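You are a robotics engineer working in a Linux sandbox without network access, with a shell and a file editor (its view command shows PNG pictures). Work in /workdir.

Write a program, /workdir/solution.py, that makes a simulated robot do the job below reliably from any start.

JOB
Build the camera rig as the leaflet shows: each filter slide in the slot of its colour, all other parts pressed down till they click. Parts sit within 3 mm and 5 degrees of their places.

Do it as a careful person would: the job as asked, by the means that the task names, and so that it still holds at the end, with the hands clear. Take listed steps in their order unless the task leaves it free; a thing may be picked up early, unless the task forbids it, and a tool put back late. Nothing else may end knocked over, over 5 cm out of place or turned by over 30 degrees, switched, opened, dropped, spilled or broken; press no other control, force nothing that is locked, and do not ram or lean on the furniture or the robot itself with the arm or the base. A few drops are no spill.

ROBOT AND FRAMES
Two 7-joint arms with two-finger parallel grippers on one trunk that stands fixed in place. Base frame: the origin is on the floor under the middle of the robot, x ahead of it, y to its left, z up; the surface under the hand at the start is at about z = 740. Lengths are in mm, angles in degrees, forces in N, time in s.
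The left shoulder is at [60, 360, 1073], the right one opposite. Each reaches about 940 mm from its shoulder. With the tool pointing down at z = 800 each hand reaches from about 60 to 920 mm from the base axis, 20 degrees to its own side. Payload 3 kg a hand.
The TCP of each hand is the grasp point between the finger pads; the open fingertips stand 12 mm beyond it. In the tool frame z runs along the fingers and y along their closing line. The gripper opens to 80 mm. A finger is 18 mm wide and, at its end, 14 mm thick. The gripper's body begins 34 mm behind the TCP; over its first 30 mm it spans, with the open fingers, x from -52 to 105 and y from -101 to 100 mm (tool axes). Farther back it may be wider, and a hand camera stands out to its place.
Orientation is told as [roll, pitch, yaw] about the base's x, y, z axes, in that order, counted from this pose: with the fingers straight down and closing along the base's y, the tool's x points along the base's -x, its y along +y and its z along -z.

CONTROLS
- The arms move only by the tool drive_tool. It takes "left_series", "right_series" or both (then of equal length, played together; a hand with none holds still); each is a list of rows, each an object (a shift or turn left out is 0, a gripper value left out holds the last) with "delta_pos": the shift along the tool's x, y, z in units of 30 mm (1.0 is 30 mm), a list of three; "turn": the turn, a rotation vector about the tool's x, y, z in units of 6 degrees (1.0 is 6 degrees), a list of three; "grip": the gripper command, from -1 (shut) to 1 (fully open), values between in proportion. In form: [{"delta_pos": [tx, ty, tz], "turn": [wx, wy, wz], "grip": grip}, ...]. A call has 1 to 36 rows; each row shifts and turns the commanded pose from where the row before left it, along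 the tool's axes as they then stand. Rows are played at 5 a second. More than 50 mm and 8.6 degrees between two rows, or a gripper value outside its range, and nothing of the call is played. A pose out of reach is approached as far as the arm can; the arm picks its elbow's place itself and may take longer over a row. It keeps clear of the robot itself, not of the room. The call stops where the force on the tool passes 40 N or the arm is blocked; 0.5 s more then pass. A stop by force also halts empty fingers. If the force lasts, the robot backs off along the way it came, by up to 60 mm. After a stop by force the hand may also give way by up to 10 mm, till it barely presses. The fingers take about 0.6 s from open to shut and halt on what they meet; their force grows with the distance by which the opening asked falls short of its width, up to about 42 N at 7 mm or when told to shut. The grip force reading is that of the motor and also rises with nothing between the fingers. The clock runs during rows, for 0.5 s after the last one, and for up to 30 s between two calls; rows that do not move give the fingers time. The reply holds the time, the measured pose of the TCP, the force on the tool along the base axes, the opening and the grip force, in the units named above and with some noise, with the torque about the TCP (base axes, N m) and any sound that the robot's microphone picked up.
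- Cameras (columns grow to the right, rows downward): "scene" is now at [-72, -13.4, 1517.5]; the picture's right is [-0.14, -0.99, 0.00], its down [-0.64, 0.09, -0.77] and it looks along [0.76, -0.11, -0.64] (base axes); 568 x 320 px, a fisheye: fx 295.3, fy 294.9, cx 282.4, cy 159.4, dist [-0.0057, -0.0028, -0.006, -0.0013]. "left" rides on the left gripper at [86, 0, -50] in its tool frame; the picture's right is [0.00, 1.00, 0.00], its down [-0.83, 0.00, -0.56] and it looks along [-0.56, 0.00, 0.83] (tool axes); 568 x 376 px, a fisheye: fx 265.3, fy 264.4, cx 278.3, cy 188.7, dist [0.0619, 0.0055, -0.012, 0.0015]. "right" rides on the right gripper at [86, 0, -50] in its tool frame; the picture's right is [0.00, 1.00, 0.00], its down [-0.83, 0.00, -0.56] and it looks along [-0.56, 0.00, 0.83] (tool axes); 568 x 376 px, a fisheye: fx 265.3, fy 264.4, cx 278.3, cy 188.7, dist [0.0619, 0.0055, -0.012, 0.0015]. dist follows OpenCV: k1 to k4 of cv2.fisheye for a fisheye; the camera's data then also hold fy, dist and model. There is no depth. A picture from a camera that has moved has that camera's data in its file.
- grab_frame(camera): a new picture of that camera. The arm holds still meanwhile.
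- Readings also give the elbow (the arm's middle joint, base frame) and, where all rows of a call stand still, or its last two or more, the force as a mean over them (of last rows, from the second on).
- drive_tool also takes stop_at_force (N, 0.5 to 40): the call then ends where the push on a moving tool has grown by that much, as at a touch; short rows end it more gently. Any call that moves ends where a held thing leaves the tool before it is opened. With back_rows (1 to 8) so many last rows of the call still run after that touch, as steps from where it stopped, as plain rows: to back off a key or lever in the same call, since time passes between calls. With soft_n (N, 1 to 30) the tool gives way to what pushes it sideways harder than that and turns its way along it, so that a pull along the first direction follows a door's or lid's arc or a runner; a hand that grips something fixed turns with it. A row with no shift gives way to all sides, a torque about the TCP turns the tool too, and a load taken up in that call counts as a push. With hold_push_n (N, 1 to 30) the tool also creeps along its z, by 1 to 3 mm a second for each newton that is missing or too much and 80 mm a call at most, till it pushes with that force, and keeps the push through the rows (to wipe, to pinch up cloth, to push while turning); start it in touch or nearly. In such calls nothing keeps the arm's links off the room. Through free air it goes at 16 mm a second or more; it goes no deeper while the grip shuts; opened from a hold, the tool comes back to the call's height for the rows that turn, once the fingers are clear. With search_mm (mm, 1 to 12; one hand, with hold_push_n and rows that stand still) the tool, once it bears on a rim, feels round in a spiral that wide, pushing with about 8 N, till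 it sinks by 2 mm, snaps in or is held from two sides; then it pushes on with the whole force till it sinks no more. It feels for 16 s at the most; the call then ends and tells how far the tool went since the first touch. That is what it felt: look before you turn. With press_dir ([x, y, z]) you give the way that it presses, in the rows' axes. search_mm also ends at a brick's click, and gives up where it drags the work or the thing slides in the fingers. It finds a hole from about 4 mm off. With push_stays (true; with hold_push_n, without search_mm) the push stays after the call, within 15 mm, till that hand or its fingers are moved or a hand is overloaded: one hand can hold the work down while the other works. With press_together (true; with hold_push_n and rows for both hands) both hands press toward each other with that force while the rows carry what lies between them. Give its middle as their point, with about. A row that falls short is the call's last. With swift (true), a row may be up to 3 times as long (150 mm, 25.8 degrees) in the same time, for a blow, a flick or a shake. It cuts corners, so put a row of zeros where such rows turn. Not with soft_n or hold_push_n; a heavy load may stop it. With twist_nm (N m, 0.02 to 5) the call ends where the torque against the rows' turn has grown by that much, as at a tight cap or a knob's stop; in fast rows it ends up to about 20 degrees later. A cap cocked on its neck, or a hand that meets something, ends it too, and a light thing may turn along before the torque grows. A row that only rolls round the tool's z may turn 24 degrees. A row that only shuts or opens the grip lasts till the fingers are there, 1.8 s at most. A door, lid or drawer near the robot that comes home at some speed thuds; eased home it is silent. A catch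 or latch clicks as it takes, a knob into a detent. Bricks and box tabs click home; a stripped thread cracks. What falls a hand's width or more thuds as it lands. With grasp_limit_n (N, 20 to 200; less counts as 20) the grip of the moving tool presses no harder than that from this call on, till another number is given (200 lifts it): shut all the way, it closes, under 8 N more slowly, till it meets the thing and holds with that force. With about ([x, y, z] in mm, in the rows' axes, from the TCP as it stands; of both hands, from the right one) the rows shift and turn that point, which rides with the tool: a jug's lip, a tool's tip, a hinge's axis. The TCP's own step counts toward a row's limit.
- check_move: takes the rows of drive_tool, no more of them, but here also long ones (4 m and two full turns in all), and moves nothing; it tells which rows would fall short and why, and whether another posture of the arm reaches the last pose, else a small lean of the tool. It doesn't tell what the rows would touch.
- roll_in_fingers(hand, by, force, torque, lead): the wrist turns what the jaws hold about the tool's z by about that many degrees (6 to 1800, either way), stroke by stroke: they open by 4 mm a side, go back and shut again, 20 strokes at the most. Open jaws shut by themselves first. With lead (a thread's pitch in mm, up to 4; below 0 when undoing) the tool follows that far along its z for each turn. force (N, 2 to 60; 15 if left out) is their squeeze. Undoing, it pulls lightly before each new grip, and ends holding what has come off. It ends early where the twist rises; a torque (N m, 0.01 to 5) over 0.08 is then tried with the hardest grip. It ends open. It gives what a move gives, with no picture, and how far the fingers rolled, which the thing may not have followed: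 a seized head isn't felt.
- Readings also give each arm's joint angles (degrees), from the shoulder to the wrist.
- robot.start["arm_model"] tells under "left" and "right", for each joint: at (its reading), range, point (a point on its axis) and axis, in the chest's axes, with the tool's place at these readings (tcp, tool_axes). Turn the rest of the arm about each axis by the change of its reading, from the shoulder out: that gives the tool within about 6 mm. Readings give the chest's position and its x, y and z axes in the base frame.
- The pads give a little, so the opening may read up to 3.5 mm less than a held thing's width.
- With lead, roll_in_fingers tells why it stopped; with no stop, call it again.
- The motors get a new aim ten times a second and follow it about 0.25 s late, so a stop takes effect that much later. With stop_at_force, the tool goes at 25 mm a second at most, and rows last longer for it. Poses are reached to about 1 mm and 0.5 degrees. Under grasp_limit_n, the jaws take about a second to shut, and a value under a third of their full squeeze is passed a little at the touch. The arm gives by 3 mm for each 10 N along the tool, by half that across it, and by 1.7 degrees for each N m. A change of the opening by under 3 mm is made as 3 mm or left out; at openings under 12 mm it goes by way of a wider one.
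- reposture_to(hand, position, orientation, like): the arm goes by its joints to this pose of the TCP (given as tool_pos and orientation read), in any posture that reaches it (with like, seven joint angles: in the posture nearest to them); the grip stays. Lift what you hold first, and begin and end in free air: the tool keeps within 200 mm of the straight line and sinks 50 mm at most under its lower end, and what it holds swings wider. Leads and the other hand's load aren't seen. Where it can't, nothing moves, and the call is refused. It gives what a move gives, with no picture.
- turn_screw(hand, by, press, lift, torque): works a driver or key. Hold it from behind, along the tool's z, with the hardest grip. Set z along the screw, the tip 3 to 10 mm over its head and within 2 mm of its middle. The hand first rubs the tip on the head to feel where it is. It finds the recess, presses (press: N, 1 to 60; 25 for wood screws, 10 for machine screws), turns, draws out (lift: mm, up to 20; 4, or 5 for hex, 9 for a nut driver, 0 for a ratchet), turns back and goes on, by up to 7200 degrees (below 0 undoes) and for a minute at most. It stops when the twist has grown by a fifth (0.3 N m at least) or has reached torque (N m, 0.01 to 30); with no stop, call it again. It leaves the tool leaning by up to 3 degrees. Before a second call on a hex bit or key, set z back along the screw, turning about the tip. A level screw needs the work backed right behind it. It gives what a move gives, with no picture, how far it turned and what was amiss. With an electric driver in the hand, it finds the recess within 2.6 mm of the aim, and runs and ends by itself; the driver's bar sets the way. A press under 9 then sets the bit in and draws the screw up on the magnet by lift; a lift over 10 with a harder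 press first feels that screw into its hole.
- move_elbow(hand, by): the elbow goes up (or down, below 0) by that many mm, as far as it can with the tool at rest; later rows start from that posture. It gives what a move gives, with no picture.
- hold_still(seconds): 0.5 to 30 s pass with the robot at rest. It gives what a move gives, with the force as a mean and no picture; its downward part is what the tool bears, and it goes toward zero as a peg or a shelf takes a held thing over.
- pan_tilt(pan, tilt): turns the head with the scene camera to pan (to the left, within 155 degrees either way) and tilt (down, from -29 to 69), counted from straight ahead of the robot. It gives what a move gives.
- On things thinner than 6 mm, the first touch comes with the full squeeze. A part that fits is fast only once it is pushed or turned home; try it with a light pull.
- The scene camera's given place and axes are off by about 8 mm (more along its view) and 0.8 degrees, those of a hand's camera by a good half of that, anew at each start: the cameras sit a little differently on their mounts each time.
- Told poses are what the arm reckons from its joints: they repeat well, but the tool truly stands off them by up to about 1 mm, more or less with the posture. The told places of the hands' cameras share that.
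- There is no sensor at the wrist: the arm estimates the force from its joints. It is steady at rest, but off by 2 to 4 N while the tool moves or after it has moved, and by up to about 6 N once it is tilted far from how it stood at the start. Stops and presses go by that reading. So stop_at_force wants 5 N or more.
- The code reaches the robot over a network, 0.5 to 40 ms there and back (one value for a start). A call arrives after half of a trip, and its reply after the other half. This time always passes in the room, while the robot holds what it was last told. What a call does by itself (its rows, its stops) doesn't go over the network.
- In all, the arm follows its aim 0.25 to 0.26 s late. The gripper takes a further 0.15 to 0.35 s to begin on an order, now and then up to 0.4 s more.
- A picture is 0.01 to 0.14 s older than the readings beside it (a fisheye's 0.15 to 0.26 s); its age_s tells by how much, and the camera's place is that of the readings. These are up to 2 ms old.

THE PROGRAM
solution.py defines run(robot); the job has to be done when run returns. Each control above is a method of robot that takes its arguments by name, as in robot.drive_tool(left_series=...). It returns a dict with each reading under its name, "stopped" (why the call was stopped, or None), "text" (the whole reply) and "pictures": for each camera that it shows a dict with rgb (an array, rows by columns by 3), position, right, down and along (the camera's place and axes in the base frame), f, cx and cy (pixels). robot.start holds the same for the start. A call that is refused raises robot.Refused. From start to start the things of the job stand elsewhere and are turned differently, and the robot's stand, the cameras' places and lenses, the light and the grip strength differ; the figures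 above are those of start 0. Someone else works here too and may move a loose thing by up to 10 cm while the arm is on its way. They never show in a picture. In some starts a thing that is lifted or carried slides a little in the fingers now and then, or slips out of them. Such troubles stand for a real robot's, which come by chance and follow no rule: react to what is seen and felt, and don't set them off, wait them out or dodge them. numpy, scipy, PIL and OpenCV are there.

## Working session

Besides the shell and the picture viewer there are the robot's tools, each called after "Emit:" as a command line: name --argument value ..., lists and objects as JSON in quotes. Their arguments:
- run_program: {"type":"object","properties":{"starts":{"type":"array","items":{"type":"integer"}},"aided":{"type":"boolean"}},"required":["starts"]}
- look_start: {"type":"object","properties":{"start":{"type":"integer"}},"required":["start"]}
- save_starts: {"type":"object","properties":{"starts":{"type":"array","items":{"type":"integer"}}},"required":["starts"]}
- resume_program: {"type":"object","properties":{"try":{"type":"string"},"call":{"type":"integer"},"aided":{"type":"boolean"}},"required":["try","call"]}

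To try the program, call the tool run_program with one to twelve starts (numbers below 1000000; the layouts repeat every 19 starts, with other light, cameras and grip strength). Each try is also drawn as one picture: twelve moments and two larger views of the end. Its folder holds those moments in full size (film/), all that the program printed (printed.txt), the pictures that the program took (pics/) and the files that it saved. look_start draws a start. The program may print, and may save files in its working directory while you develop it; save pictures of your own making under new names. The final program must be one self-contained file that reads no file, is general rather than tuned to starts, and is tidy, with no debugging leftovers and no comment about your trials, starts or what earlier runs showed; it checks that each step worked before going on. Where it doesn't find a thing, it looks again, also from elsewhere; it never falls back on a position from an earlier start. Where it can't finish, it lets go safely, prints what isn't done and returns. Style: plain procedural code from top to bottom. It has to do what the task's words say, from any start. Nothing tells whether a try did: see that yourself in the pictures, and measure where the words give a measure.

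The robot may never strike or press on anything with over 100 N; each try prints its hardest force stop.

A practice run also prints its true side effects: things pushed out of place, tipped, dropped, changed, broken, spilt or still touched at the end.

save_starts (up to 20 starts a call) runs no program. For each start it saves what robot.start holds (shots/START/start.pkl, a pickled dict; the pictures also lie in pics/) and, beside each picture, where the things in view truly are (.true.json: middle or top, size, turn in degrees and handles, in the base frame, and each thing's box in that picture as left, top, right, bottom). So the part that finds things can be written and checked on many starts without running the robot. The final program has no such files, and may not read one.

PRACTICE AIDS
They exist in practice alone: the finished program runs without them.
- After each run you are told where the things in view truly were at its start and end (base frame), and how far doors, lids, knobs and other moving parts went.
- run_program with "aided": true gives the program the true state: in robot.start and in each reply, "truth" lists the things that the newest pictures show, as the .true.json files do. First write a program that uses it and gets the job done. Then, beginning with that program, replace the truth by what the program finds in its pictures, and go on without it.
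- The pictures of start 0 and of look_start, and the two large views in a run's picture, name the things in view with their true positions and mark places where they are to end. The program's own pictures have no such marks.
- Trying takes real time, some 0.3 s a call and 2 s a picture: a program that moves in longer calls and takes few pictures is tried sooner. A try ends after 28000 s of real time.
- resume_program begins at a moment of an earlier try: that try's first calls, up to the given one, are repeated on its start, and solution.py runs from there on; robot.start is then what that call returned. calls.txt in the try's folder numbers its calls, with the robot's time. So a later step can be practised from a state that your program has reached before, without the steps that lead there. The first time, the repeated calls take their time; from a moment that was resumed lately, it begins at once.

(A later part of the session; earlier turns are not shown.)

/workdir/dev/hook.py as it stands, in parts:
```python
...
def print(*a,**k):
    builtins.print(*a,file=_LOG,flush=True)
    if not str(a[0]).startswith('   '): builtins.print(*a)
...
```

```bash
cd /workdir; n=$(grep -n "did not go home" runs/024_start74/log.txt | cut -d: -f1); tail -n +$n runs/024_start74/log.txt | grep -v "calib\|track lr stand" | cut -c1-200 | head -50; python3 - <<'EOF'
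import re,glob,numpy as np,collections
D=collections.defaultdict(list)
for f in sorted(glob.glob('runs/02[2-4]_*/log.txt')):
    part=None; prev=None; route=''
    for l in open(f):
        m=re.search(r'>> set_in (.*)',l)
        if m: part=m[1]; r0=route
        if 'route' in l: route=l
        m=re.search(r'pos \[(.*?)\] F \[(.*?)\].* g (\d+)',l)
        if m:
            F=np.array(m[2].split(),float)
            if ('snap' in l or 'click' in l) and part: D[part].append((round(prev[2]),f[5:16],re.search(r'-> \w+ (\[.*?\]).*tilt (\d+)',r0).groups(),m[3]))
            prev=F
        m=re.search(r'press (.*) False',l)
        if m: D[m[1]+' fail'].append((f[5:16]))
for k,v in D.items():
    print(k,len(v))
    if 'fail' in k: print('  ',collections.Counter(v))
    elif k=='handle':
        for x in sorted(v): print('   ',x)
    else: print('  ',sorted(x[0] for x in v))
EOF
```

```text
the handle did not go home; trying again
   route handle 1 cost 1.8 right [-17.   0.  35.] o44 c0.0 -> right [-17.   0.  35.] o44 c1.8 tilt 33
   #766 t1068 >> set_in handle
   #769 POSTURE [ 35.3   4.7  -3.6 139.2 -67.3  12.9 -92.3] [ 44.7   4.7 -13.1 139.4 -66.1  12.4 -93. ]
   #776 track lr handle 0.46/0.48 W98+83 d [ 0.3 -0.1 -0.5] [ 0.1 -0.6  0. ] err [-0.3 -0.6  0.6] tilt 2
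   #779 track lr handle 0.43/0.42 W91+110 d [-0.2 -0.5 -0.2] [-0.3  1.2 -0. ] err [-0.4 -1.4  0.8] tilt 1
   #781 t1088 right drive_tool {}  pos [503.2 -44.2 896.8] F [-1.8  0.4  1.9] T [ -4.   6. -11.] w 21.7 g 44 | 
   #782 t1089 right drive_tool {}  pos [503.4 -44.2 894.4] F [-0.9  0.8  1.7] T [-12.  10. -12.] w 21.7 g 44 | 
   #783 t1090 right drive_tool {}  pos [503.6 -44.4 893.5] F [ 0.3 -0.7  5.1] T [-7. 14. -7.] w 21.7 g 44 | 
   #784 t1091 right drive_tool {}  pos [503.6 -44.4 893.4] F [-0.1 -2.9  9.4] T [-7. 18. -4.] w 21.7 g 44 | 
   #785 t1092 right drive_tool {}  pos [502.5 -44.8 891.2] F [-3.2 -3.1 10.6] T [-26.  16.  -8.] w 21.7 g 44 | 
   #786 t1093 right drive_tool {}  pos [502.3 -44.8 890.9] F [-3.6 -1.  13.9] T [-32.   8. -16.] w 21.7 g 44 | 
   #787 t1094 right drive_tool {}  pos [502.2 -44.7 890.8] F [-3.7 -1.4 19.2] T [-41.  10. -14.] w 21.7 g 44 | 
   #788 t1096 right drive_tool {}  pos [502.2 -44.8 890.8] F [-2.9  0.5 24.1] T [-42.  20. -15.] w 21.7 g 44 | 
   #789 t1097 right drive_tool {}  pos [502.1 -44.8 890.8] F [-1.1  0.5 28.8] T [-48.  19. -11.] w 21.7 g 43 | 
   #790 t1098 right drive_tool {}  pos [502.1 -44.7 890.7] F [-3.2  0.1 33.8] T [-55.  27. -18.] w 21.7 g 44 | 
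   #791 t1099 right drive_tool {}  pos [502.2 -44.6 890.3] F [-2.2 -0.7 36.1] T [-53.  16. -10.] w 21.7 g 44 | 
   #792 t1100 right drive_tool {}  pos [502.2 -44.7 891.3] F [-1.1 -2.2  6.9] T [-25.   7.  -6.] w 21.7 g 44 | 
   #793 t1101 right drive_tool {}  pos [502.1 -43.5 894.4] F [-1.   0.8  1. ] T [-1.  0. -9.] w 21.7 g 44 | 
   press handle False height 6.0
   #796 track lr handle 0.50/0.50 W97+91 d [ 0.3 -0.  -0.7] [ 0.2 -0.9 -0.2] err [-0.1 -1.5  0.2] tilt 2
   #799 track lr handle 0.45/0.46 W92+111 d [-0.1 -0.4 -0.2] [-0.1  0.8  0.1] err [ 0.2 -1.5  0.1] tilt 1
   #801 t1113 right drive_tool {}  pos [503.6 -43.5 897.1] F [-0.2  1.2  1.2] T [-7. 20. -5.] w 21.7 g 44 | 
   #802 t1114 right drive_tool {}  pos [504.  -43.4 895.2] F [0.  1.5 1. ] T [ -4.  12. -11.] w 21.7 g 44 | 
   #803 t1115 right drive_tool {}  pos [504.  -43.7 893.6] F [0.5 0.1 3.7] T [-8. 10. -6.] w 21.7 g 44 | 
   #804 t1116 right drive_tool {}  pos [504.2 -44.1 892.9] F [ 0.2 -1.9  7.9] T [-22.  13.  -4.] w 21.7 g 44 | 
   #805 t1118 right drive_tool {}  pos [503.2 -44.8 891.1] F [-1.3 -1.6  8.6] T [-22.  14.  15.] w 21.7 g 44 | 
   #806 t1119 right drive_tool {}  pos [503.1 -44.8 890.8] F [ 0.2 -0.4 11.7] T [-31.   3.   6.] w 21.7 g 44 | 
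   #807 t1120 right drive_tool {}  pos [503.1 -44.7 890.3] F [ 0.1 -1.6 15.7] T [-18.   5.   8.] w 21.7 g 44 | 
   #808 t1121 right drive_tool {}  pos [503.4 -44.7 889.8] F [-0.8 -1.  20.1] T [-42.  39.  -4.] w 21.7 g 44 | heard: snap
   #809 t1122 right drive_tool {}  pos [503.6 -44.6 889.9] F [0.8 1.9 4.1] T [-27.   1.  -7.] w 21.7 g 44 | 
   press handle True height 1.3
   #810 t1125 right drive_tool {} grip pos [503.6 -44.6 889.9] F [-0.7  1.1  1.5] T [  0.   7. -10.] w 43.7 g 0 | 
   #814 track lr handle 0.47/0.45 W153+139 d [ 0.5  0.4 -0.8] [-0.5 -0.3  0.3] err [ 1.  -0.3 -0.5] tilt 0
off handle True [-15.   -1.1 114.5   1. ]
   #814 t1128 >> locate monitor
   #820 t1142 right drive_tool {} grip pos [ 640.8 -394.7  910.5] F [ 0.4  1.6 -0.9] T [-17.  10.  -1.] w 79.7 g 0 | 
   #827 find monitor True 1.62/1.61/1.41 1 places [ 658.1 -417.2  750.9] err [ 1.1 -0.2 -0.1] tilt 94
   route monitor 26 cost 11.2 right [-34.   6.  42.] o69 c3.9 -> left [10.  0. 58.] o38 c1.3 tilt 15
   #827 t1149 >> pick_up monitor
   #831 t1156 right drive_tool {} grip pos [ 659.7 -361.   844.9] F [-0.1  1.   1.5] T [-3. -3. -4.] w 68.6 g 0 | 
   #833 track r monitor 0.83/0.85 W105 d [-0.8  0.4 -0.1] [-0.  -0.  -0.2] err [ 0.4  0.2 -0.2] tilt 94
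   #835 track r monitor 0.75/0.84 W116 d [-0.1  0.3  0.2] [-0.9 -0.6 -0. ] err [0.3 0.5 0. ] tilt 94
   #836 t1161 right drive_tool {'stop_at_force': 10}  pos [ 658.5 -382.   756.8] F [-0.9  0.9  2. ] T [-5. -2.  2.] w 68.6 g 0 | 
   #837 t1163 right drive_tool {} grip pos [ 658.1 -381.8  756.6] F [-0.7  0.8  1.3] T [-6.  3. -1.] w 57.6 g 44 | 
   #840 track r monitor 0.76/0.77 W94 d [-0.2 -0.   0.2] [-0.5 -0.3 -0.2] err [-0.5  0.3  1. ] tilt 95
   route monitor 1 cost 7.4 right [-34.   6.  42.] o69 c0.0 -> left [10.  0. 58.] o38 c1.3 tilt 15
   #840 t1166 >> hand_over monitor
   #846 track r monitor 0.81/0.81 W78 d [ 0.3  1.2 -0.9] [-1.  -1.4 -1.2] err [0.5 0.3 1.1] tilt 51
   #848 t1179 left drive_tool {} grip pos [ 458.9  238.6 1047.6] F [ 2.1  1.1 -0.5] T [-14.  -6. -39.] w 38.4 g 0 | 
camera 36
   [12, 13, 14, 15, 15, 15, 15, 16, 16, 16, 16, 16, 16, 16, 16, 17, 18, 18, 18, 18, 18, 19, 19, 19, 19, 19, 20, 21, 21, 21, 21, 22, 22, 23, 24, 24]
battery 36
   [6, 7, 8, 10, 10, 10, 11, 11, 11, 11, 11, 11, 12, 12, 12, 12, 12, 12, 13, 13, 13, 13, 13, 13, 13, 14, 14, 14, 14, 14, 14, 14, 14, 14, 14, 14]
matte box 36
   [9, 9, 10, 12, 12, 15, 16, 16, 16, 16, 17, 17, 17, 18, 18, 18, 18, 18, 18, 18, 19, 19, 19, 19, 19, 19, 19, 20, 20, 20, 20, 20, 21, 21, 21, 22]
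handle 36
    (10, '024_start72', ('[-17.  -0.  38.]', '31'), '35')
    (12, '023_start59', ('[-18.  -0.  38.]', '31'), '33')
    (14, '024_start73', ('[18. -0. 37.]', '15'), '30')
    (15, '022_start45', ('[-18.  -1.  38.]', '29'), '41')
    (15, '024_start69', ('[-17.   0.  36.]', '29'), '33')
    (16, '022_start43', ('[-18.   1.  38.]', '30'), '39')
    (16, '022_start46', ('[-18.   0.  37.]', '30'), '37')
    (16, '023_start55', ('[-17.   1.  37.]', '29'), '30')
    (16, '023_start61', ('[-18.   0.  38.]', '27'), '40')
    (16, '024_start74', ('[-17.   0.  35.]', '33'), '44')
    (16, '024_start78', ('[-19.   0.  37.]', '30'), '32')
    (17, '022_start48', ('[-19.  -0.  36.]', '32'), '42')
    (17, '022_start53', ('[-18.  -1.  37.]', '29'), '37')
    (17, '022_start57', ('[-18.   0.  36.]', '31'), '35')
    (17, '023_start66', ('[-18.  -0.  37.]', '30'), '29')
    (17, '024_start75', ('[18. -0. 38.]', '2'), '28')
    (18, '022_start39', ('[18.  0. 37.]', '48'), '30')
    (18, '023_start58', ('[-18.   0.  38.]', '30'), '39')
    (18, '023_start60', ('[-18.  -0.  33.]', '8'), '38')
    (18, '023_start64', ('[-18.  -0.  37.]', '31'), '29')
    (18, '024_start67', ('[-18.  -0.  38.]', '29'), '33')
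    (18, '024_start68', ('[-18.   0.  38.]', '31'), '36')
    (18, '024_start71', ('[-17.   0.  37.]', '29'), '42')
    (19, '022_start52', ('[-18.   0.  37.]', '28'), '35')
    (19, '023_start54', ('[17. -0. 41.]', '13'), '38')
    (19, '023_start63', ('[18. -0. 38.]', '0'), '39')
    (19, '024_start77', ('[-17.   0.  36.]', '29'), '36')
    (20, '022_start41', ('[20. -1. 39.]', '1'), '36')
    (20, '022_start42', ('[-16.   1.  40.]', '34'), '39')
    (20, '023_start56', ('[17.  0. 41.]', '4'), '33')
    (20, '024_start76', ('[-17.  -1.  36.]', '30'), '34')
    (21, '022_start50', ('[-15.   0.  37.]', '1'), '33')
    (21, '023_start70', ('[-15.  -0.  37.]', '0'), '36')
    (30, '023_start62', ('[-17.   0.  37.]', '30'), '34')
    (32, '022_start49', ('[-17.   0.  35.]', '28'), '45')
    (32, '024_start65', ('[-18.  -0.  38.]', '31'), '41')
monitor 36
   [13, 13, 14, 14, 14, 14, 15, 15, 16, 16, 16, 16, 17, 17, 17, 18, 18, 18, 18, 19, 19, 19, 19, 19, 19, 20, 20, 20, 20, 20, 20, 20, 21, 21, 21, 21]
handle fail 21
   Counter({'024_start74': 11, '022_start43': 2, '023_start62': 2, '024_start65': 2, '024_start77': 2, '023_start58': 1, '024_start72': 1})
battery fail 39
   Counter({'022_start57': 35, '023_start66': 2, '022_start45': 1, '024_start67': 1})
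blue slide fail 1
   Counter({'022_start46': 1})
matte box fail 1
   Counter({'022_start50': 1})
camera fail 1
   Counter({'022_start52': 1})
```

```bash
cd /workdir; python3 - <<'EOF'
import re,glob,numpy as np,collections
for f in sorted(glob.glob('runs/02[2-4]_*/log.txt')):
    if '022_start57' in f or '024_start74' in f: continue
    L=open(f).read().split('\n'); rows=[]; out=[]
    for l in L:
        if 'track lr' in l and 'stand' not in l: rows=[]; tr=l
        m=re.search(r'pos \[(.*?)\] F \[(.*?)\] T \[(.*?)\]',l)
        if m: rows.append([np.array(x.split(),float) for x in m.groups()])
        m=re.search(r'press (.*) (False|True) height (.*)',l)
        if m:
            k=int(np.argmax([r[1][2] for r in rows])); home=rows[-1][0][2]-float(m[3])
            out.append((m[1],m[2],'%s %s %s h %.1f F %.0f start %s end %s dT %s | %s'%(f[5:16],m[1],m[2],rows[k][0][2]-home,rows[k][1][2],rows[0][0][:2],rows[k][0][:2],rows[k][2]-rows[0][2],tr[tr.index(' d '):])))
    bad={o[0] for o in out if o[1]=='False'}
    for o in out:
        if o[0] in bad: print(o[2])
EOF
```

```text
022_start43 handle False h 1.6 F 31 start [577.3 -59.7] end [578.7 -60.5] dT [-17.  21.  -1.] |  d [0.2 0.1 0.5] [-0.2 -1.  -0.1] err [ 0.3 -0.1  2.1] tilt 1
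022_start43 handle False h 2.3 F 33 start [577.7 -60.8] end [578.9 -60.7] dT [-37.  27.   3.] |  d [-0.1  0.3  0.6] [-0.1  0.3 -0.1] err [0.9 0.1 1.4] tilt 3
022_start43 handle True h 2.1 F 20 start [577.  -60.3] end [577.7 -60.9] dT [-26. -18.  26.] |  d [-0.1  0.4  0.4] [-0.1 -0.2  0. ] err [ 0.5 -0.1  1.7] tilt 2
022_start45 battery False h 11.8 F 12 start [595.2 -95.2] end [595.8 -95.5] dT [-5.  2. -5.] |  d [0.1 0.1 0.1] [ 0.1  0.2 -0.1] err [1.  0.1 0.7] tilt 1
022_start45 battery True h 0.3 F 15 start [595.1 -94.9] end [595.8 -96. ] dT [-24.   3.   9.] |  d [ 0.1 -0.   0.3] [-0.1  0.  -0.1] err [0.5 0.5 1.4] tilt 1
022_start46 blue slide False h 73.7 F 12 start [ 629.  -131.4] end [ 629.  -131.1] dT [-35.  -4.  -6.] |  d [ 0.  -0.1 -0. ] [-0.  -0.   0.1] err [-0.2 -0.2 -0.4] tilt 0
022_start46 blue slide True h -0.3 F 7 start [ 629.3 -131.8] end [ 629.2 -131.2] dT [ 0. 18. -3.] |  d [ 0.1 -0.1 -0.1] [-0.3 -0.   0. ] err [-0.7  0.4 -0.1] tilt 0
022_start50 matte box False h 4.3 F 14 start [ 606.  -179.7] end [ 605.3 -180.3] dT [-9. 21.  4.] |  d [-0.1  0.2  0. ] [-0.2  0.3 -0.4] err [-0.5  0.2 -0. ] tilt 0
022_start50 matte box True h 0.9 F 22 start [ 605.2 -179.9] end [ 604.9 -180.2] dT [-13.   6.   6.] |  d [-0.1  0.3  0.2] [-0.   0.  -0.3] err [0.2 0.5 0.4] tilt 0
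022_start52 camera False h 5.2 F 10 start [620.1 130.8] end [618.5 131.7] dT [  1.  10. -15.] |  d [-0.  -0.2 -0. ] [-0.3  0.3  0.4] err [-0.8 -0.1  0.9] tilt 0
022_start52 camera True h 2.0 F 20 start [619.5 131. ] end [618.1 132.5] dT [-114.   19.  -14.] |  d [-0.1 -0.2  0.1] [-0.2  0.1  0. ] err [-0.4  0.1  0.6] tilt 1
023_start58 handle False h 4.8 F 14 start [609.  -60.9] end [608.4 -60.8] dT [-14.   5. -12.] |  d [-0.2  0.1  0.3] [-0.1 -0.1 -0.1] err [-0.4  0.6  2.3] tilt 1
023_start58 handle True h 1.6 F 23 start [608.4 -61.1] end [607.6 -61. ] dT [-19.  -2.   4.] |  d [-0.2  0.2  0.1] [-0.  -0.  -0.1] err [0.1 0.3 2. ] tilt 1
023_start62 handle False h 2.0 F 38 start [576.6 -60. ] end [577.7 -59.9] dT [-27.  23.  -5.] |  d [0.3 0.5 0.2] [-0.1 -1.3  0.4] err [ 1.  -0.1  0.7] tilt 1
023_start62 handle False h 2.6 F 36 start [576.4 -60.3] end [578.1 -59.9] dT [-32.  35.  18.] |  d [0.3 0.5 0.6] [-0.1 -1.   0.1] err [1.2 0.1 2.2] tilt 2
023_start62 handle True h 2.6 F 33 start [575.2 -60.1] end [576.9 -60.2] dT [-35.   9.   2.] |  d [0.4 0.4 0.3] [-0.1 -1.1  0.3] err [ 0.9 -0.4  2. ] tilt 2
023_start66 battery False h 12.4 F 13 start [ 673.  -118.3] end [ 673.7 -119. ] dT [-9. 10.  0.] |  d [ 0.2 -0.5  0.1] [ 0.   0.1 -0. ] err [ 0.7 -0.4  1.1] tilt 1
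023_start66 battery False h 12.4 F 11 start [ 672.6 -118.7] end [ 673.5 -119. ] dT [ 4. -2.  5.] |  d [ 0.1 -0.4  0.1] [-0.  0.  0.] err [ 0.9 -1.2  1.7] tilt 1
023_start66 battery True h 0.8 F 16 start [ 672.8 -119.5] end [ 673.4 -120.7] dT [ 9. 20.  7.] |  d [ 0.1 -0.4 -0.1] [0.  0.1 0. ] err [ 0.7 -0.4  1.3] tilt 1
024_start65 handle False h 1.9 F 34 start [632.6  23.4] end [632.3  24.3] dT [33. 48. -6.] |  d [ 0.1 -0.1  0.4] [0.6 0.2 0.2] err [0.1 0.4 2. ] tilt 1
024_start65 handle False h 2.5 F 36 start [631.5  23.6] end [632.2  24.1] dT [29. 40.  4.] |  d [ 0.2 -0.1  0.7] [0.9 0.3 0. ] err [-0.1  0.   1.2] tilt 1
024_start65 handle True h 2.0 F 35 start [632.3  22.3] end [632.4  23.4] dT [ 18.  64. -27.] |  d [-0.   0.1  0.6] [0.8 0.2 0.3] err [-0.8  0.   1.5] tilt 2
024_start67 battery False h 13.8 F 13 start [620.5 -98.6] end [622.3 -98.7] dT [13. 44. -3.] |  d [ 1.  -0.9  0.2] [-1.  -1.5 -0.1] err [ 1.2 -1.   1.2] tilt 1
024_start67 battery True h 1.1 F 18 start [620.8 -98.4] end [622.6 -99.9] dT [-25.  25. -20.] |  d [ 1.  -0.7 -0. ] [-0.9 -1.4 -0. ] err [ 0.7 -1.2  1. ] tilt 0
024_start72 handle False h 4.4 F 10 start [ 495.8 -194.8] end [ 495.4 -195.4] dT [5. 8. 4.] |  d [-1.  -0.4  1.1] [-0.6  0.4 -0.2] err [-1.4 -1.4  2.2] tilt 2
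024_start72 handle True h 2.5 F 14 start [ 495.3 -195. ] end [ 495.  -195.4] dT [-6. -5.  9.] |  d [-0.9 -0.3  1.5] [-0.5 -0.   0.2] err [-1.8 -0.6  2.7] tilt 1
024_start77 handle False h 2.2 F 37 start [607.5 -60.4] end [608.4 -60.8] dT [-37.  -8.  24.] |  d [ 0.9 -0.2  1. ] [-0.8 -2.   0.2] err [1.4 0.2 1.2] tilt 1
024_start77 handle False h 2.1 F 35 start [607.8 -61. ] end [608.6 -60.6] dT [-48.  -7.  -7.] |  d [ 1.3 -0.5  0.9] [-0.6 -1.4  0.1] err [1.1 0.4 1.8] tilt 1
024_start77 handle True h 1.7 F 26 start [605.7 -60.5] end [607.5 -60.7] dT [-46.   3.   7.] |  d [ 0.9 -0.6  0.2] [-0.3 -1.   0.4] err [0.9 0.4 0.5] tilt 1
```

```bash
cd /workdir; n=$(grep -n "off orange" runs/024_start65/log.txt | cut -d: -f1); tail -n +$n runs/024_start65/log.txt | grep -v "calib\|track lr stand" | cut -c1-240 | head -34; grep -B6 "missed the" runs/022_start4[36]/log.txt | cut -c1-240 | grep -v "track\|locate"
```

```text
off orange slide True [101.1  -0.7  46.8   1. ]
   #460 t650 >> locate handle
   #465 t662 right drive_tool {} grip pos [732.1 -76.  911.5] F [-0.5  2.9 -1. ] T [-18.  -5.   9.] w 80.0 g 0 | 
   #471 find handle True 1.36/1.36/0.96 1 places [757.3 -82.6 754.9] err [-0.7  0.4 -1.1] tilt 90
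   route handle 1 cost 17.9 right [16.  8. 24.] o71 c4.3 -> left [-44.  -2.  35.] o39 c8.2 tilt 90
   #471 t668 >> pick_up handle
   #476 t681 right drive_tool {} grip pos [763.6 -72.1 854.8] F [ 0.   1.7 -0.6] T [-16.   6.   2.] w 71.0 g 0 | 
   #478 track r handle 0.44/0.46 W138 d [ 0.9 -0.5 -0.1] [0.1 0.  0.3] err [ 0.2 -0.1 -1.2] tilt 90
   #480 track r handle 0.45/0.49 W172 d [0.2 0.2 1.2] [0.5 0.5 0.1] err [0.4 0.1 0. ] tilt 90
   #481 t686 right drive_tool {'stop_at_force': 10}  pos [771.7 -68.  765.8] F [-0.5  2.1  0.7] T [-12.   2.  10.] w 71.0 g 0 | 
   #482 t688 right drive_tool {} grip pos [771.8 -68.  766. ] F [-0.2  2.   1. ] T [-18.   9.  13.] w 43.8 g 41 | 
   #483 t690 right drive_tool {} grip pos [771.8 -68.  765.8] F [-0.5  1.7  0.5] T [-14.   6.  11.] w 70.8 g 0 | 
the right hand missed the handle; trying again
   #485 t693 >> locate handle
   #493 MOVED carrying handle [758.0, -83.0, 756.0] 48.0 90 -> [766.0, -89.0, 756.0] 48.0 90
   #497 find handle True 1.36/1.36/1.01 1 places [766.  -88.7 754.6] err [ 0.   0.3 -1.4] tilt 90
   route handle 1 cost 19.2 right [16.  8. 24.] o71 c5.7 -> left [-41.   0.  35.] o44 c7.5 tilt 90
   #497 t709 >> pick_up handle
   #502 t721 right drive_tool {} grip pos [772.5 -77.8 854. ] F [ 1.4  2.1 -0.8] T [-19.  10.   3.] w 70.8 g 0 | 
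   #504 track r handle 0.46/0.48 W137 d [ 0.4 -0.9  0. ] [0.1 0.  0.4] err [ 0.4 -0.6 -1.4] tilt 90
   #506 track r handle 0.48/0.51 W172 d [0.2 0.3 0.9] [0.5 0.5 0.1] err [ 0.7 -0.2 -0.4] tilt 90
   #507 t726 right drive_tool {'stop_at_force': 10}  pos [780.1 -74.4 766.2] F [1.3 2.  0.2] T [-16.   8.   6.] w 70.8 g 0 | 
   #508 t728 right drive_tool {} grip pos [780.1 -74.4 766. ] F [1.4 2.7 0. ] T [-24.  12.   7.] w 43.8 g 41 | 
   #509 t730 right drive_tool {} grip pos [780.  -74.4 765.7] F [ 0.9  2.4 -1. ] T [-20.   9.   4.] w 70.8 g 0 | 
the right hand missed the handle; trying again
   #511 t732 >> locate handle
   #518 MOVED carrying handle [766.0, -89.0, 756.0] 48.0 90 -> [774.0, -97.0, 756.0] 48.0 90
   #522 find handle True 1.37/1.37/1.00 1 places [773.8 -96.9 754.8] err [-0.2  0.1 -1.2] tilt 90
   #522 t748 >> fetch handle
   #522 t748 >> draw_near handle
   #527 t764 right drive_tool {} grip pos [791.7 -77.8 875.9] F [ 0.7  2.7 -0.6] T [-19.  14.   7.] w 0.0 g 32 | 
   #529 t768 right drive_tool {}  pos [808.7 -88.  794.9] F [-0.1  2.5  0.6] T [-31.   0.   7.] w 0.0 g 31 | 
   #530 t769 right drive_tool {}  pos [808.8 -87.8 793. ] F [0.1 2.2 1.3] T [-14.   0.  18.] w 0.0 g 32 | 
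   #531 t770 right drive_tool {}  pos [808.8 -87.9 791. ] F [0.2 2.3 0.5] T [-9. 12. -1.] w 0.0 g 32 | 
runs/022_start43/log.txt-   #558 t831 left drive_tool {} grip pos [772.8 100.9 855.4] F [-1.1 -0.4  0.5] T [  0.  -4. -16.] w 71.0 g 0 | 
runs/022_start43/log.txt-   #563 t836 left drive_tool {'stop_at_force': 10}  pos [780.7  99.5 765.3] F [-0.2  2.1  1.3] T [-38.   5. -12.] w 71.0 g 0 | 
runs/022_start43/log.txt-   #564 t838 left drive_tool {} grip pos [780.9  99.7 765.8] F [-0.3  2.3  0.8] T [-40.   3. -12.] w 43.7 g 39 | 
runs/022_start43/log.txt-   #565 t839 left drive_tool {} grip pos [780.9  99.7 765.8] F [-0.5  2.3  0.9] T [-40.   3. -11.] w 70.7 g 0 | 
runs/022_start43/log.txt:the left hand missed the handle; trying again
--
runs/022_start43/log.txt-   #578 t862 left drive_tool {} grip pos [770.7  98.9 855.1] F [-1.8  1.   0.7] T [-27.  -6.  -2.] w 70.7 g 0 | 
runs/022_start43/log.txt-   #583 t867 left drive_tool {'stop_at_force': 10}  pos [778.4  97.7 765.6] F [-1.2  0.7  1.2] T [-17.   2. -24.] w 70.7 g 0 | 
runs/022_start43/log.txt-   #584 t869 left drive_tool {} grip pos [778.5  97.5 765.7] F [-0.8  1.4  1.2] T [-24.   0. -32.] w 43.7 g 39 | 
runs/022_start43/log.txt-   #585 t870 left drive_tool {} grip pos [778.5  97.5 765.8] F [-1.   1.1  0.8] T [-27.  -3. -30.] w 70.7 g 0 | 
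runs/022_start43/log.txt:the left hand missed the handle; trying again
--
runs/022_start46/log.txt-   #461 t660 right drive_tool {} grip pos [764.8 -71.5 853.8] F [-2.2  0.1  1.1] T [ 17. -16.   1.] w 71.1 g 0 | 
runs/022_start46/log.txt-   #466 t665 right drive_tool {'stop_at_force': 10}  pos [770.8 -67.7 764.7] F [-1.6  0.8  1.5] T [ 12. -12. -19.] w 71.1 g 0 | 
runs/022_start46/log.txt-   #467 t667 right drive_tool {} grip pos [771.4 -67.7 765.1] F [-1.3  0.5  1.1] T [  4.  -3. -15.] w 43.7 g 37 | 
runs/022_start46/log.txt-   #468 t669 right drive_tool {} grip pos [771.4 -67.7 765.1] F [-1.2  0.5  1.1] T [  6.  -2. -15.] w 70.8 g 0 | 
runs/022_start46/log.txt:the right hand missed the handle; trying again
--
runs/022_start46/log.txt-   #486 t699 right drive_tool {} grip pos [765.6 -74.1 854.6] F [-3.7 -1.2  2. ] T [ 16. -29. -10.] w 70.8 g 0 | 
runs/022_start46/log.txt-   #491 t704 right drive_tool {'stop_at_force': 10}  pos [772.8 -70.4 765.3] F [-1.5 -0.6  0.3] T [ 5. -6. -7.] w 70.8 g 0 | 
runs/022_start46/log.txt-   #492 t706 right drive_tool {} grip pos [772.7 -70.4 765.5] F [-1.2 -0.8  0.2] T [12. -2.  2.] w 44.0 g 37 | 
runs/022_start46/log.txt-   #493 t708 right drive_tool {} grip pos [772.7 -70.4 765.5] F [-1.4 -0.8  0.2] T [12. -5.  3.] w 71.1 g 0 | 
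runs/022_start46/log.txt:the right hand missed the handle; trying again
```

```bash
cd /workdir; ls; wc -l src/*.py; cat src/h_actions.py
```

```text
__pycache__
dev
pics
runs
shots
solution.py
src
src_v14
src_v17
src_v18
src_v22
src_v23
start0
   91 src/a_head.py
  140 src/b_solids.py
  197 src/c_things.py
  265 src/d_arms.py
  241 src/e_vision.py
  273 src/f_finding.py
  244 src/g_planning.py
  348 src/h_actions.py
   95 src/i_run.py
 1894 total


# ---------------------------------------------------------------- handling

AIMS = ((0, 0), (0, 0), (1.3, 0), (-1.3, 0), (0, 1.3), (0, -1.3), (1.5, 1.5), (-1.5, -1.5), (1.5, -1.5), (-1.5, 1.5))
READILY, WARILY, HARDLY = 0.025, 0.15, 0.35  # by how much a pose far from the expected one has to fit better


def holder_of(part):
    return next((hand for hand in HANDS if WORLD.held[hand] is part), None)


def place(thing, frame):
    """Notes a thing's pose and, if it is held, how it sits in the fingers."""
    thing.frame = frame
    if holder_of(thing):
        thing.grasp.tool = inverse(frame) @ tool_of(holder_of(thing))


def close_views(thing, frame):
    """Two views of a thing at a pose from near by, taken by the nearest empty hand."""
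    point = carry(frame, thing.model.middle)
    hand = min(HANDS, key=lambda hand: (bool(WORLD.held[hand]), np.linalg.norm(point - SHOULDERS[hand])))
    park(OTHER[hand])
    return look_around(hand, point, 170 + thing.model.size, RANDOM.uniform(35, 55) * np.array([-1, 1]))


def locate(thing):
    """Looks closely at a resting thing and settles its pose; if it has gone, searches the table and the rig."""
    for doubt in DOUBTS:
        if thing.frame is not None:
            thing.last = thing.frame
        if thing.last is not None:
            point, views = carry(thing.last, thing.model.middle), close_views(thing, thing.last)
            thing.frame = None
            if find(thing, views, [point], doubt) or find(thing, views, blots(thing, views), doubt):
                if thing is not WORLD.stand and not same_pose(thing, thing.frame, thing.last, 10, 10):
                    find_beside(thing, views)
                if np.linalg.norm(middle_of(thing) - point) < 60:
                    return
                continue
        find_missing(sweep(RANDOM.uniform(400, 480)), doubt)
        if thing.frame is None and thing.offered and find_on_rig(thing):
            return
    raise Setback(f"the {thing.name} is not to be seen")


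def find_on_rig(part):
    """Looks for a loose part in or on its socket and, if it is there, notes its pose."""
    seat = seats_of(part)[0]
    views = close_views(part, seat)
    fits = [fit(part, raised(seat, height), views, leeway([3, 3, 5], [4, 4, 4]))
            for height in np.linspace(0, part.depth, 4) if views]
    frame, support = max(fits, key=lambda result: result[1], default=(None, 0))
    if support > 0.33:
        part.frame = frame
    return support > 0.33


def find_beside(part, views):
    """Looks anew for the loose things beside a part that has moved, as they may have moved with it."""
    ends = [middle_of(part), carry(part.last, part.model.middle)]
    beside = [thing for thing in WORLD.parts + [WORLD.holder] if thing is not part and thing.frame is not None
              and np.linalg.norm(middle_of(thing) - ends, axis=1).min() < 130]
    for thing in beside:
        thing.last, thing.frame = thing.frame, None
    for thing in beside:
        if thing is WORLD.holder:
            find_holder(views)
        if thing.frame is None:
            find(thing, views, blots(thing, views) if thing.slide else [carry(thing.last, thing.model.middle)])
        if thing.frame is None and not (thing.slide and part.slide):
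            thing.frame = thing.last


def track(thing, views, errors, reluctance=READILY, widening=3, pivot=None, swings=()):
    """Refines a thing's pose within the errors, or the widened ones, also from swung poses; tells if it was there."""
    wide = errors * widening
    fits = [(*fit(thing, thing.frame, views, errors, pivot), 0),
            (*fit(thing, thing.frame, views, wide, pivot), reluctance)]
    if fits[0][1] < 0.4:
        fits += [(*fit(thing, nudge(thing.frame, np.r_[0, 0, 0, swing], pivot), views, wide, pivot), reluctance + 0.065)
                 for swing in swings]
    fits = [(support - handicap, frame) for frame, support, handicap in fits if support > 0.26]
    if fits:
        place(thing, max(fits, key=lambda entry: entry[0])[1])
    return bool(fits)


def measure(hand, views, reluctance=HARDLY):
    """Finds how the part sits in the fingers, between which it may have slid or swung.

    The hand's own camera sees little of that, and so by itself is hardly believed.
    """
    part, tool = WORLD.held[hand], tool_of(hand)
    swings = np.outer((-40, -27, -14, 14, 27, 40), tool[:3, 1])
    if abs(width_of(hand) - part.grasp.width) > 8 or not any(
            track(part, views, leeway([slid, 0.8, slid], [0.6, 2, 0.6], tool[:3, :3]), reluctance,
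                  (3, 1.5, 3, 1.5, 3, 1.5), tool[:3, 3], swings) for slid in (1.5, 4.5)):
        part.grasp.exact = False
        raise Setback(f"the {part.name} cannot be made out in the fingers")


def disfavour(part, tool):
    """Makes the grasps near one that has failed less attractive."""
    for grasp in grasps_of(part):
        grasp.cost += 1.5 * same_pose(part, grasp.tool, tool, 14, 10)


def take_aim(part, hand):
    """Refines the pose of a part that a hand is about to take from the table or from the other hand."""
    giver, view, before = holder_of(part), look(hand), part.frame
    if not giver and not track(part, [view], leeway([2, 2, 0.7], [0.3, 0.3, 1.5])):
        raise Setback(f"the {part.name} is not where it was")
    if giver and not track(part, [view], leeway([2] * 3, [1.5] * 3), WARILY):
        measure(giver, [view, look(giver)], WARILY)
    if giver and not same_pose(part, part.frame, before, 12, 14):
        raise Setback(f"the {part.name} has shifted in the fingers")


def close_in(part, hold):
    """Comes along the fingers to a grasp, steering by pictures, and shuts the fingers on the part."""
    hand, grasp = hold.hand, hold.grasp
    for distance in (APPROACH, 40):
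        try:
            drive(hand, backed(part.frame @ grasp.tool, distance), pause=2)
            take_aim(part, hand)
        except Setback:
            drive(hand, backed(tool_of(hand), APPROACH - distance))
            raise
    for _ in range(2):
        drive(hand, part.frame @ grasp.tool, pace=5, stop_at_force=10)
        arrived = apart(tool_of(hand), part.frame @ grasp.tool)[0] < 3.5
        if arrived:
            set_grip(hand, 0)
            break
    if not (arrived and max(grasp.width - 5, 0.5) < width_of(hand) < grasp.width + (3 if grasp.exact else 15)):
        part.misses += 1
        disfavour(part, grasp.tool)
        let_go(hand, hold.opening)
        raise Setback(f"the {hand} hand missed the {part.name}")
    part.grasp = altered(grasp, tool=inverse(part.frame) @ tool_of(hand), meant=grasp.tool, uses=0,
                         openings=[hold.opening])
    WORLD.held[hand], WORLD.held[OTHER[hand]], part.misses = part, None, 0


def let_go(hand, opening):
    """Opens the fingers and draws them back."""
    WORLD.held[hand] = None
    set_grip(hand, opening)
    drive(hand, backed(tool_of(hand), 25), pace=8)
    drive(hand, backed(tool_of(hand), APPROACH - 25), pause=2)


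def come_to(hold):
    park(OTHER[hold.hand])
    travel(hold.hand, hold.joints[0])
    set_grip(hold.hand, hold.opening)


def pick_up(part, hold):
    hand = hold.hand
    come_to(hold)
    close_in(part, hold)
    on_rig = part.frame[2, 3] > WORLD.table + 30 and same_pose(part, part.frame, seats_of(part)[0], 90, 25)
    drive(hand, raised(tool_of(hand), 25), pace=6)
    drive(hand, raised(tool_of(hand), max(35, on_rig * (lift_of(part) - 25))), pace=12, pause=2)
    measure(hand, [look(hand)])


def touch_down(hand, limit):
    """Lowers a hand in small steps till it feels a support, by the limit at most."""
    rest = shift(hand, -2 * Z)
    for _ in range(limit // 2):
        if (shift(hand, -2 * Z) - rest)[2] > 4:
            break


def put_down(part):
    """Lays a held part on the table."""
    hand = holder_of(part)
    hold = resting_place(part, hand)
    if not hold:
        raise Setback(f"there is no place to put the {part.name} down")
    park(OTHER[hand])
    travel(hand, hold.joints[2])
    above = 8 if part.grasp.exact else 36
    drive(hand, raised(hold.frame @ part.grasp.tool, above), pace=8, pause=1)
    touch_down(hand, above + 6)
    let_go(hand, hold.opening)


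def draw_near(part, hold):
    """Draws a part over the table, in a pinch or under the shut fingertips."""
    hand, part.misses = hold.hand, 0
    come_to(hold)
    if hold.opening:
        close_in(part, hold)
        start = tool_of(hand)
        drive(hand, pose(hold.pull / 10 + 5 * Z) @ start, pace=3)
        drive(hand, pose(hold.pull + 5 * Z) @ start, pace=5, pause=1)
        drive(hand, pose(hold.pull) @ start, pace=3)
        let_go(hand, hold.opening)
    else:
        tool = part.frame @ hold.grasp.tool
        drive(hand, raised(tool, 9), pace=8, pause=1)
        touch_down(hand, 14)
        drive(hand, pose(hold.pull) @ tool_of(hand), pace=5, hold_push_n=7, press_dir=(-Z @ tool[:3, :3]).tolist())
        drive(hand, raised(tool_of(hand), 60), pace=10)
        part.frame = pose(hold.pull) @ part.frame


def ways_to_fetch(part):
    """Holds with which to draw a part to a better place, unless it is easily taken up, and holds to take it up."""
    picks = picks_of(part, grasps_of(part), obstacles(part))
    stuck = not picks or part.misses > 1
    hauls = hauls_of(part) if stuck or picks[0].cost > 5.5 else []
    return [haul for haul in hauls if stuck or haul.gain > 0.7], picks


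def fetch(part):
    """Takes up, or draws nearer, a part from whose place no way leads to the rig."""
    hauls, picks = ways_to_fetch(part)
    if hauls:
        draw_near(part, hauls[0])
    elif picks:
        pick_up(part, picks[0])
    else:
        raise Setback(f"no hand gets at the {part.name}")


def hand_over(part, plan):
    """Passes a part to the other hand."""
    giver, taker, opening = plan.pick.hand, plan.next.hand, part.grasp.openings[0]
    park(taker)
    travel(giver, plan.meeting.give)
    drive(giver, plan.meeting.frame @ part.grasp.tool, pause=2)
    measure(giver, [look(giver)])
    if not same_pose(part, part.frame, plan.meeting.frame, 10, 8) or between_hands(plan.pick, plan.next) < 3:
        raise Setback(f"the {part.name} has shifted in the fingers")
    travel(taker, plan.meeting.take)
    set_grip(taker, plan.next.opening)
    close_in(part, plan.next)
    let_go(giver, opening)
    park(giver)
    measure(taker, [look(taker)])


def watch_from_side(part, setting):
    """Brings the free hand to where it sees the seat across the holding hand's line of sight."""
    hand, tool = OTHER[setting.hand], setting.frame @ part.grasp.tool
    point = carry(setting.frame, Z * (part.depth + 20))
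    points = carry(raised(setting.frame, part.depth + 10), part.model.skin[::9])
    scene = others(part) + [(gripper_of(round(part.grasp.width), False), raised(tool, part.depth + 10))]

    def worth(candidate):
        eye = carry(candidate, LENS)
        shown = render(scene, eye, unit(points - eye))[0] > np.linalg.norm(points - eye, axis=1)
        across = min(abs(unit(point - eye) @ tool[:3, 1]), 0.6)
        chance = RANDOM.uniform(1, 1.1 ** part.grasp.uses ** 2)
        return chance * shown.mean() * (0.5 + across) / np.linalg.norm(point - eye)

    tools = [aimed(point, distance, bearing, dip)
             for distance in (240, 300) for dip in (28, 42) for bearing in range(0, 360, 15)]
    return look_from(hand, sorted(tools, key=worth, reverse=True), arm_of(setting.hand, setting.joints))


def compare(part, views, reluctance=READILY):
    """Measures the part and the rig in the same views; gives the seat that the part is nearest to."""
    stand, mounts = WORLD.stand, dict(WORLD.mounts)
    if not track(stand, views, leeway([1, 1, 0.5], [0.1, 0.1, 0.4])):
        WORLD.stand_moved = True
        raise Setback("the stand is not where it was")
    if holder_of(part):
        measure(holder_of(part), views, reluctance)
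    elif not track(part, views, leeway([1.5] * 3, [1] * 3)):
        raise Setback(f"the {part.name} is not on the rig")
    calibrate([stand, part], views, [leeway([0.7] * 3, [0.1] * 3)] * 2
              + [leeway([1, 1, 0.3], [0.1, 0.1, 0.4]), leeway([1.5] * 3, [1] * 3)], [(6, 2), (4, 1.3), (4, 1)])
    WORLD.mounts = mounts
    place(part, part.frame)
    return min(seats_of(part), key=lambda seat: apart(seat, part.frame)[1])


def press(hand, part, home, slack):
    """Lowers a part into its socket in small steps and pushes it home; tells whether it went there.

    It pushes hard only when it is deep enough, give or take the slack, to be past the rim.
    """
    drive(hand, raised(home, part.depth + 5), pause=1)
    rest, clicks = shift(hand, -2 * Z), WORLD.clicks
    aim, load = tool_of(hand)[:3, 3], np.zeros(3)
    catch = slack + (4 if part.slide else max(part.depth - 5, 4))
    for _ in range(40):
        height, part.clicked = tool_of(hand)[2, 3] - home[2, 3], WORLD.clicks > clicks
        enough = 17 if part.clicked else 12 if height > catch else 6 if part.slide else 33
        if WORLD.state["stopped"] or load[2] > enough or height < -4:
            break
        step = load * [1, 1, 0] / 6 * (load[2] > 3) - Z * (5 if 8 < height < part.depth - 8 else 2)
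        load, aim = shift(hand, step) - rest, aim + step
    if not WORLD.state["stopped"]:
        shift(hand, tool_of(hand)[:3, 3] - aim)
    if part.slide:
        return height < 10
    return part.clicked or (abs(height) < 4 and (shift(hand, 4 * Z) - rest)[2] < -9)


def set_in(part, setting):
    """Takes a held part to the rig and presses it into its socket, trying round the aim if it meets the rim."""
    hand, seat = setting.hand, setting.frame
    park(OTHER[hand])
    part.offered = True
    travel(hand, setting.joints[2])
    drive(hand, raised(seat @ part.grasp.tool, lift_of(part)), pause=2)
    hands = HANDS if watch_from_side(part, setting) else [hand]
    try:
        for attempt, offset in enumerate(AIMS):
            seat = compare(part, [look(one) for one in hands])
            if not hold_at(hand, seat, part.grasp, obstacles(part), lift_of(part)):
                raise Setback(f"the {part.name} has shifted in the fingers")
            drive(hand, raised(seat @ part.grasp.tool, part.depth + 9), pace=8, pause=2)
            seat = compare(part, [look(one) for one in hands], WARILY)
            if press(hand, part, seat @ pose([*offset, 0]) @ part.grasp.tool, min(0.7 * attempt, 2.5)):
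                break
            drive(hand, raised(seat @ part.grasp.tool, lift_of(part)), pace=8, pause=2)
        else:
            raise Setback(f"the {part.name} did not go home")
    except Setback:
        tool = tool_of(hand)
        drive(hand, raised(tool, (seat @ part.grasp.tool - tool)[2, 3] + lift_of(part)), pace=8)
        raise
    let_go(hand, part.grasp.openings[0])
    if not (sits(part, [look(one) for one in hands]) or sits(part, close_views(part, seat))):
        if not part.clicked:
            raise Setback(f"the {part.name} does not sit right")
        print(f"The {part.name} has clicked, but cannot be made out at its place.")
    WORLD.stand.model = model_of(WORLD.stand.model.solids + placed(part.model.solids, part.seat), 4)
    part.built, part.frame = True, None


def sits(part, views):
    """Whether these views show a part at its place on the rig."""
    try:
        distance, angle = apart(compare(part, views), part.frame, part.model.middle)
    except Setback:
        return False
    WORLD.stand_moved = False
    return distance < (5 if part.clicked else 3) and angle < 5
```

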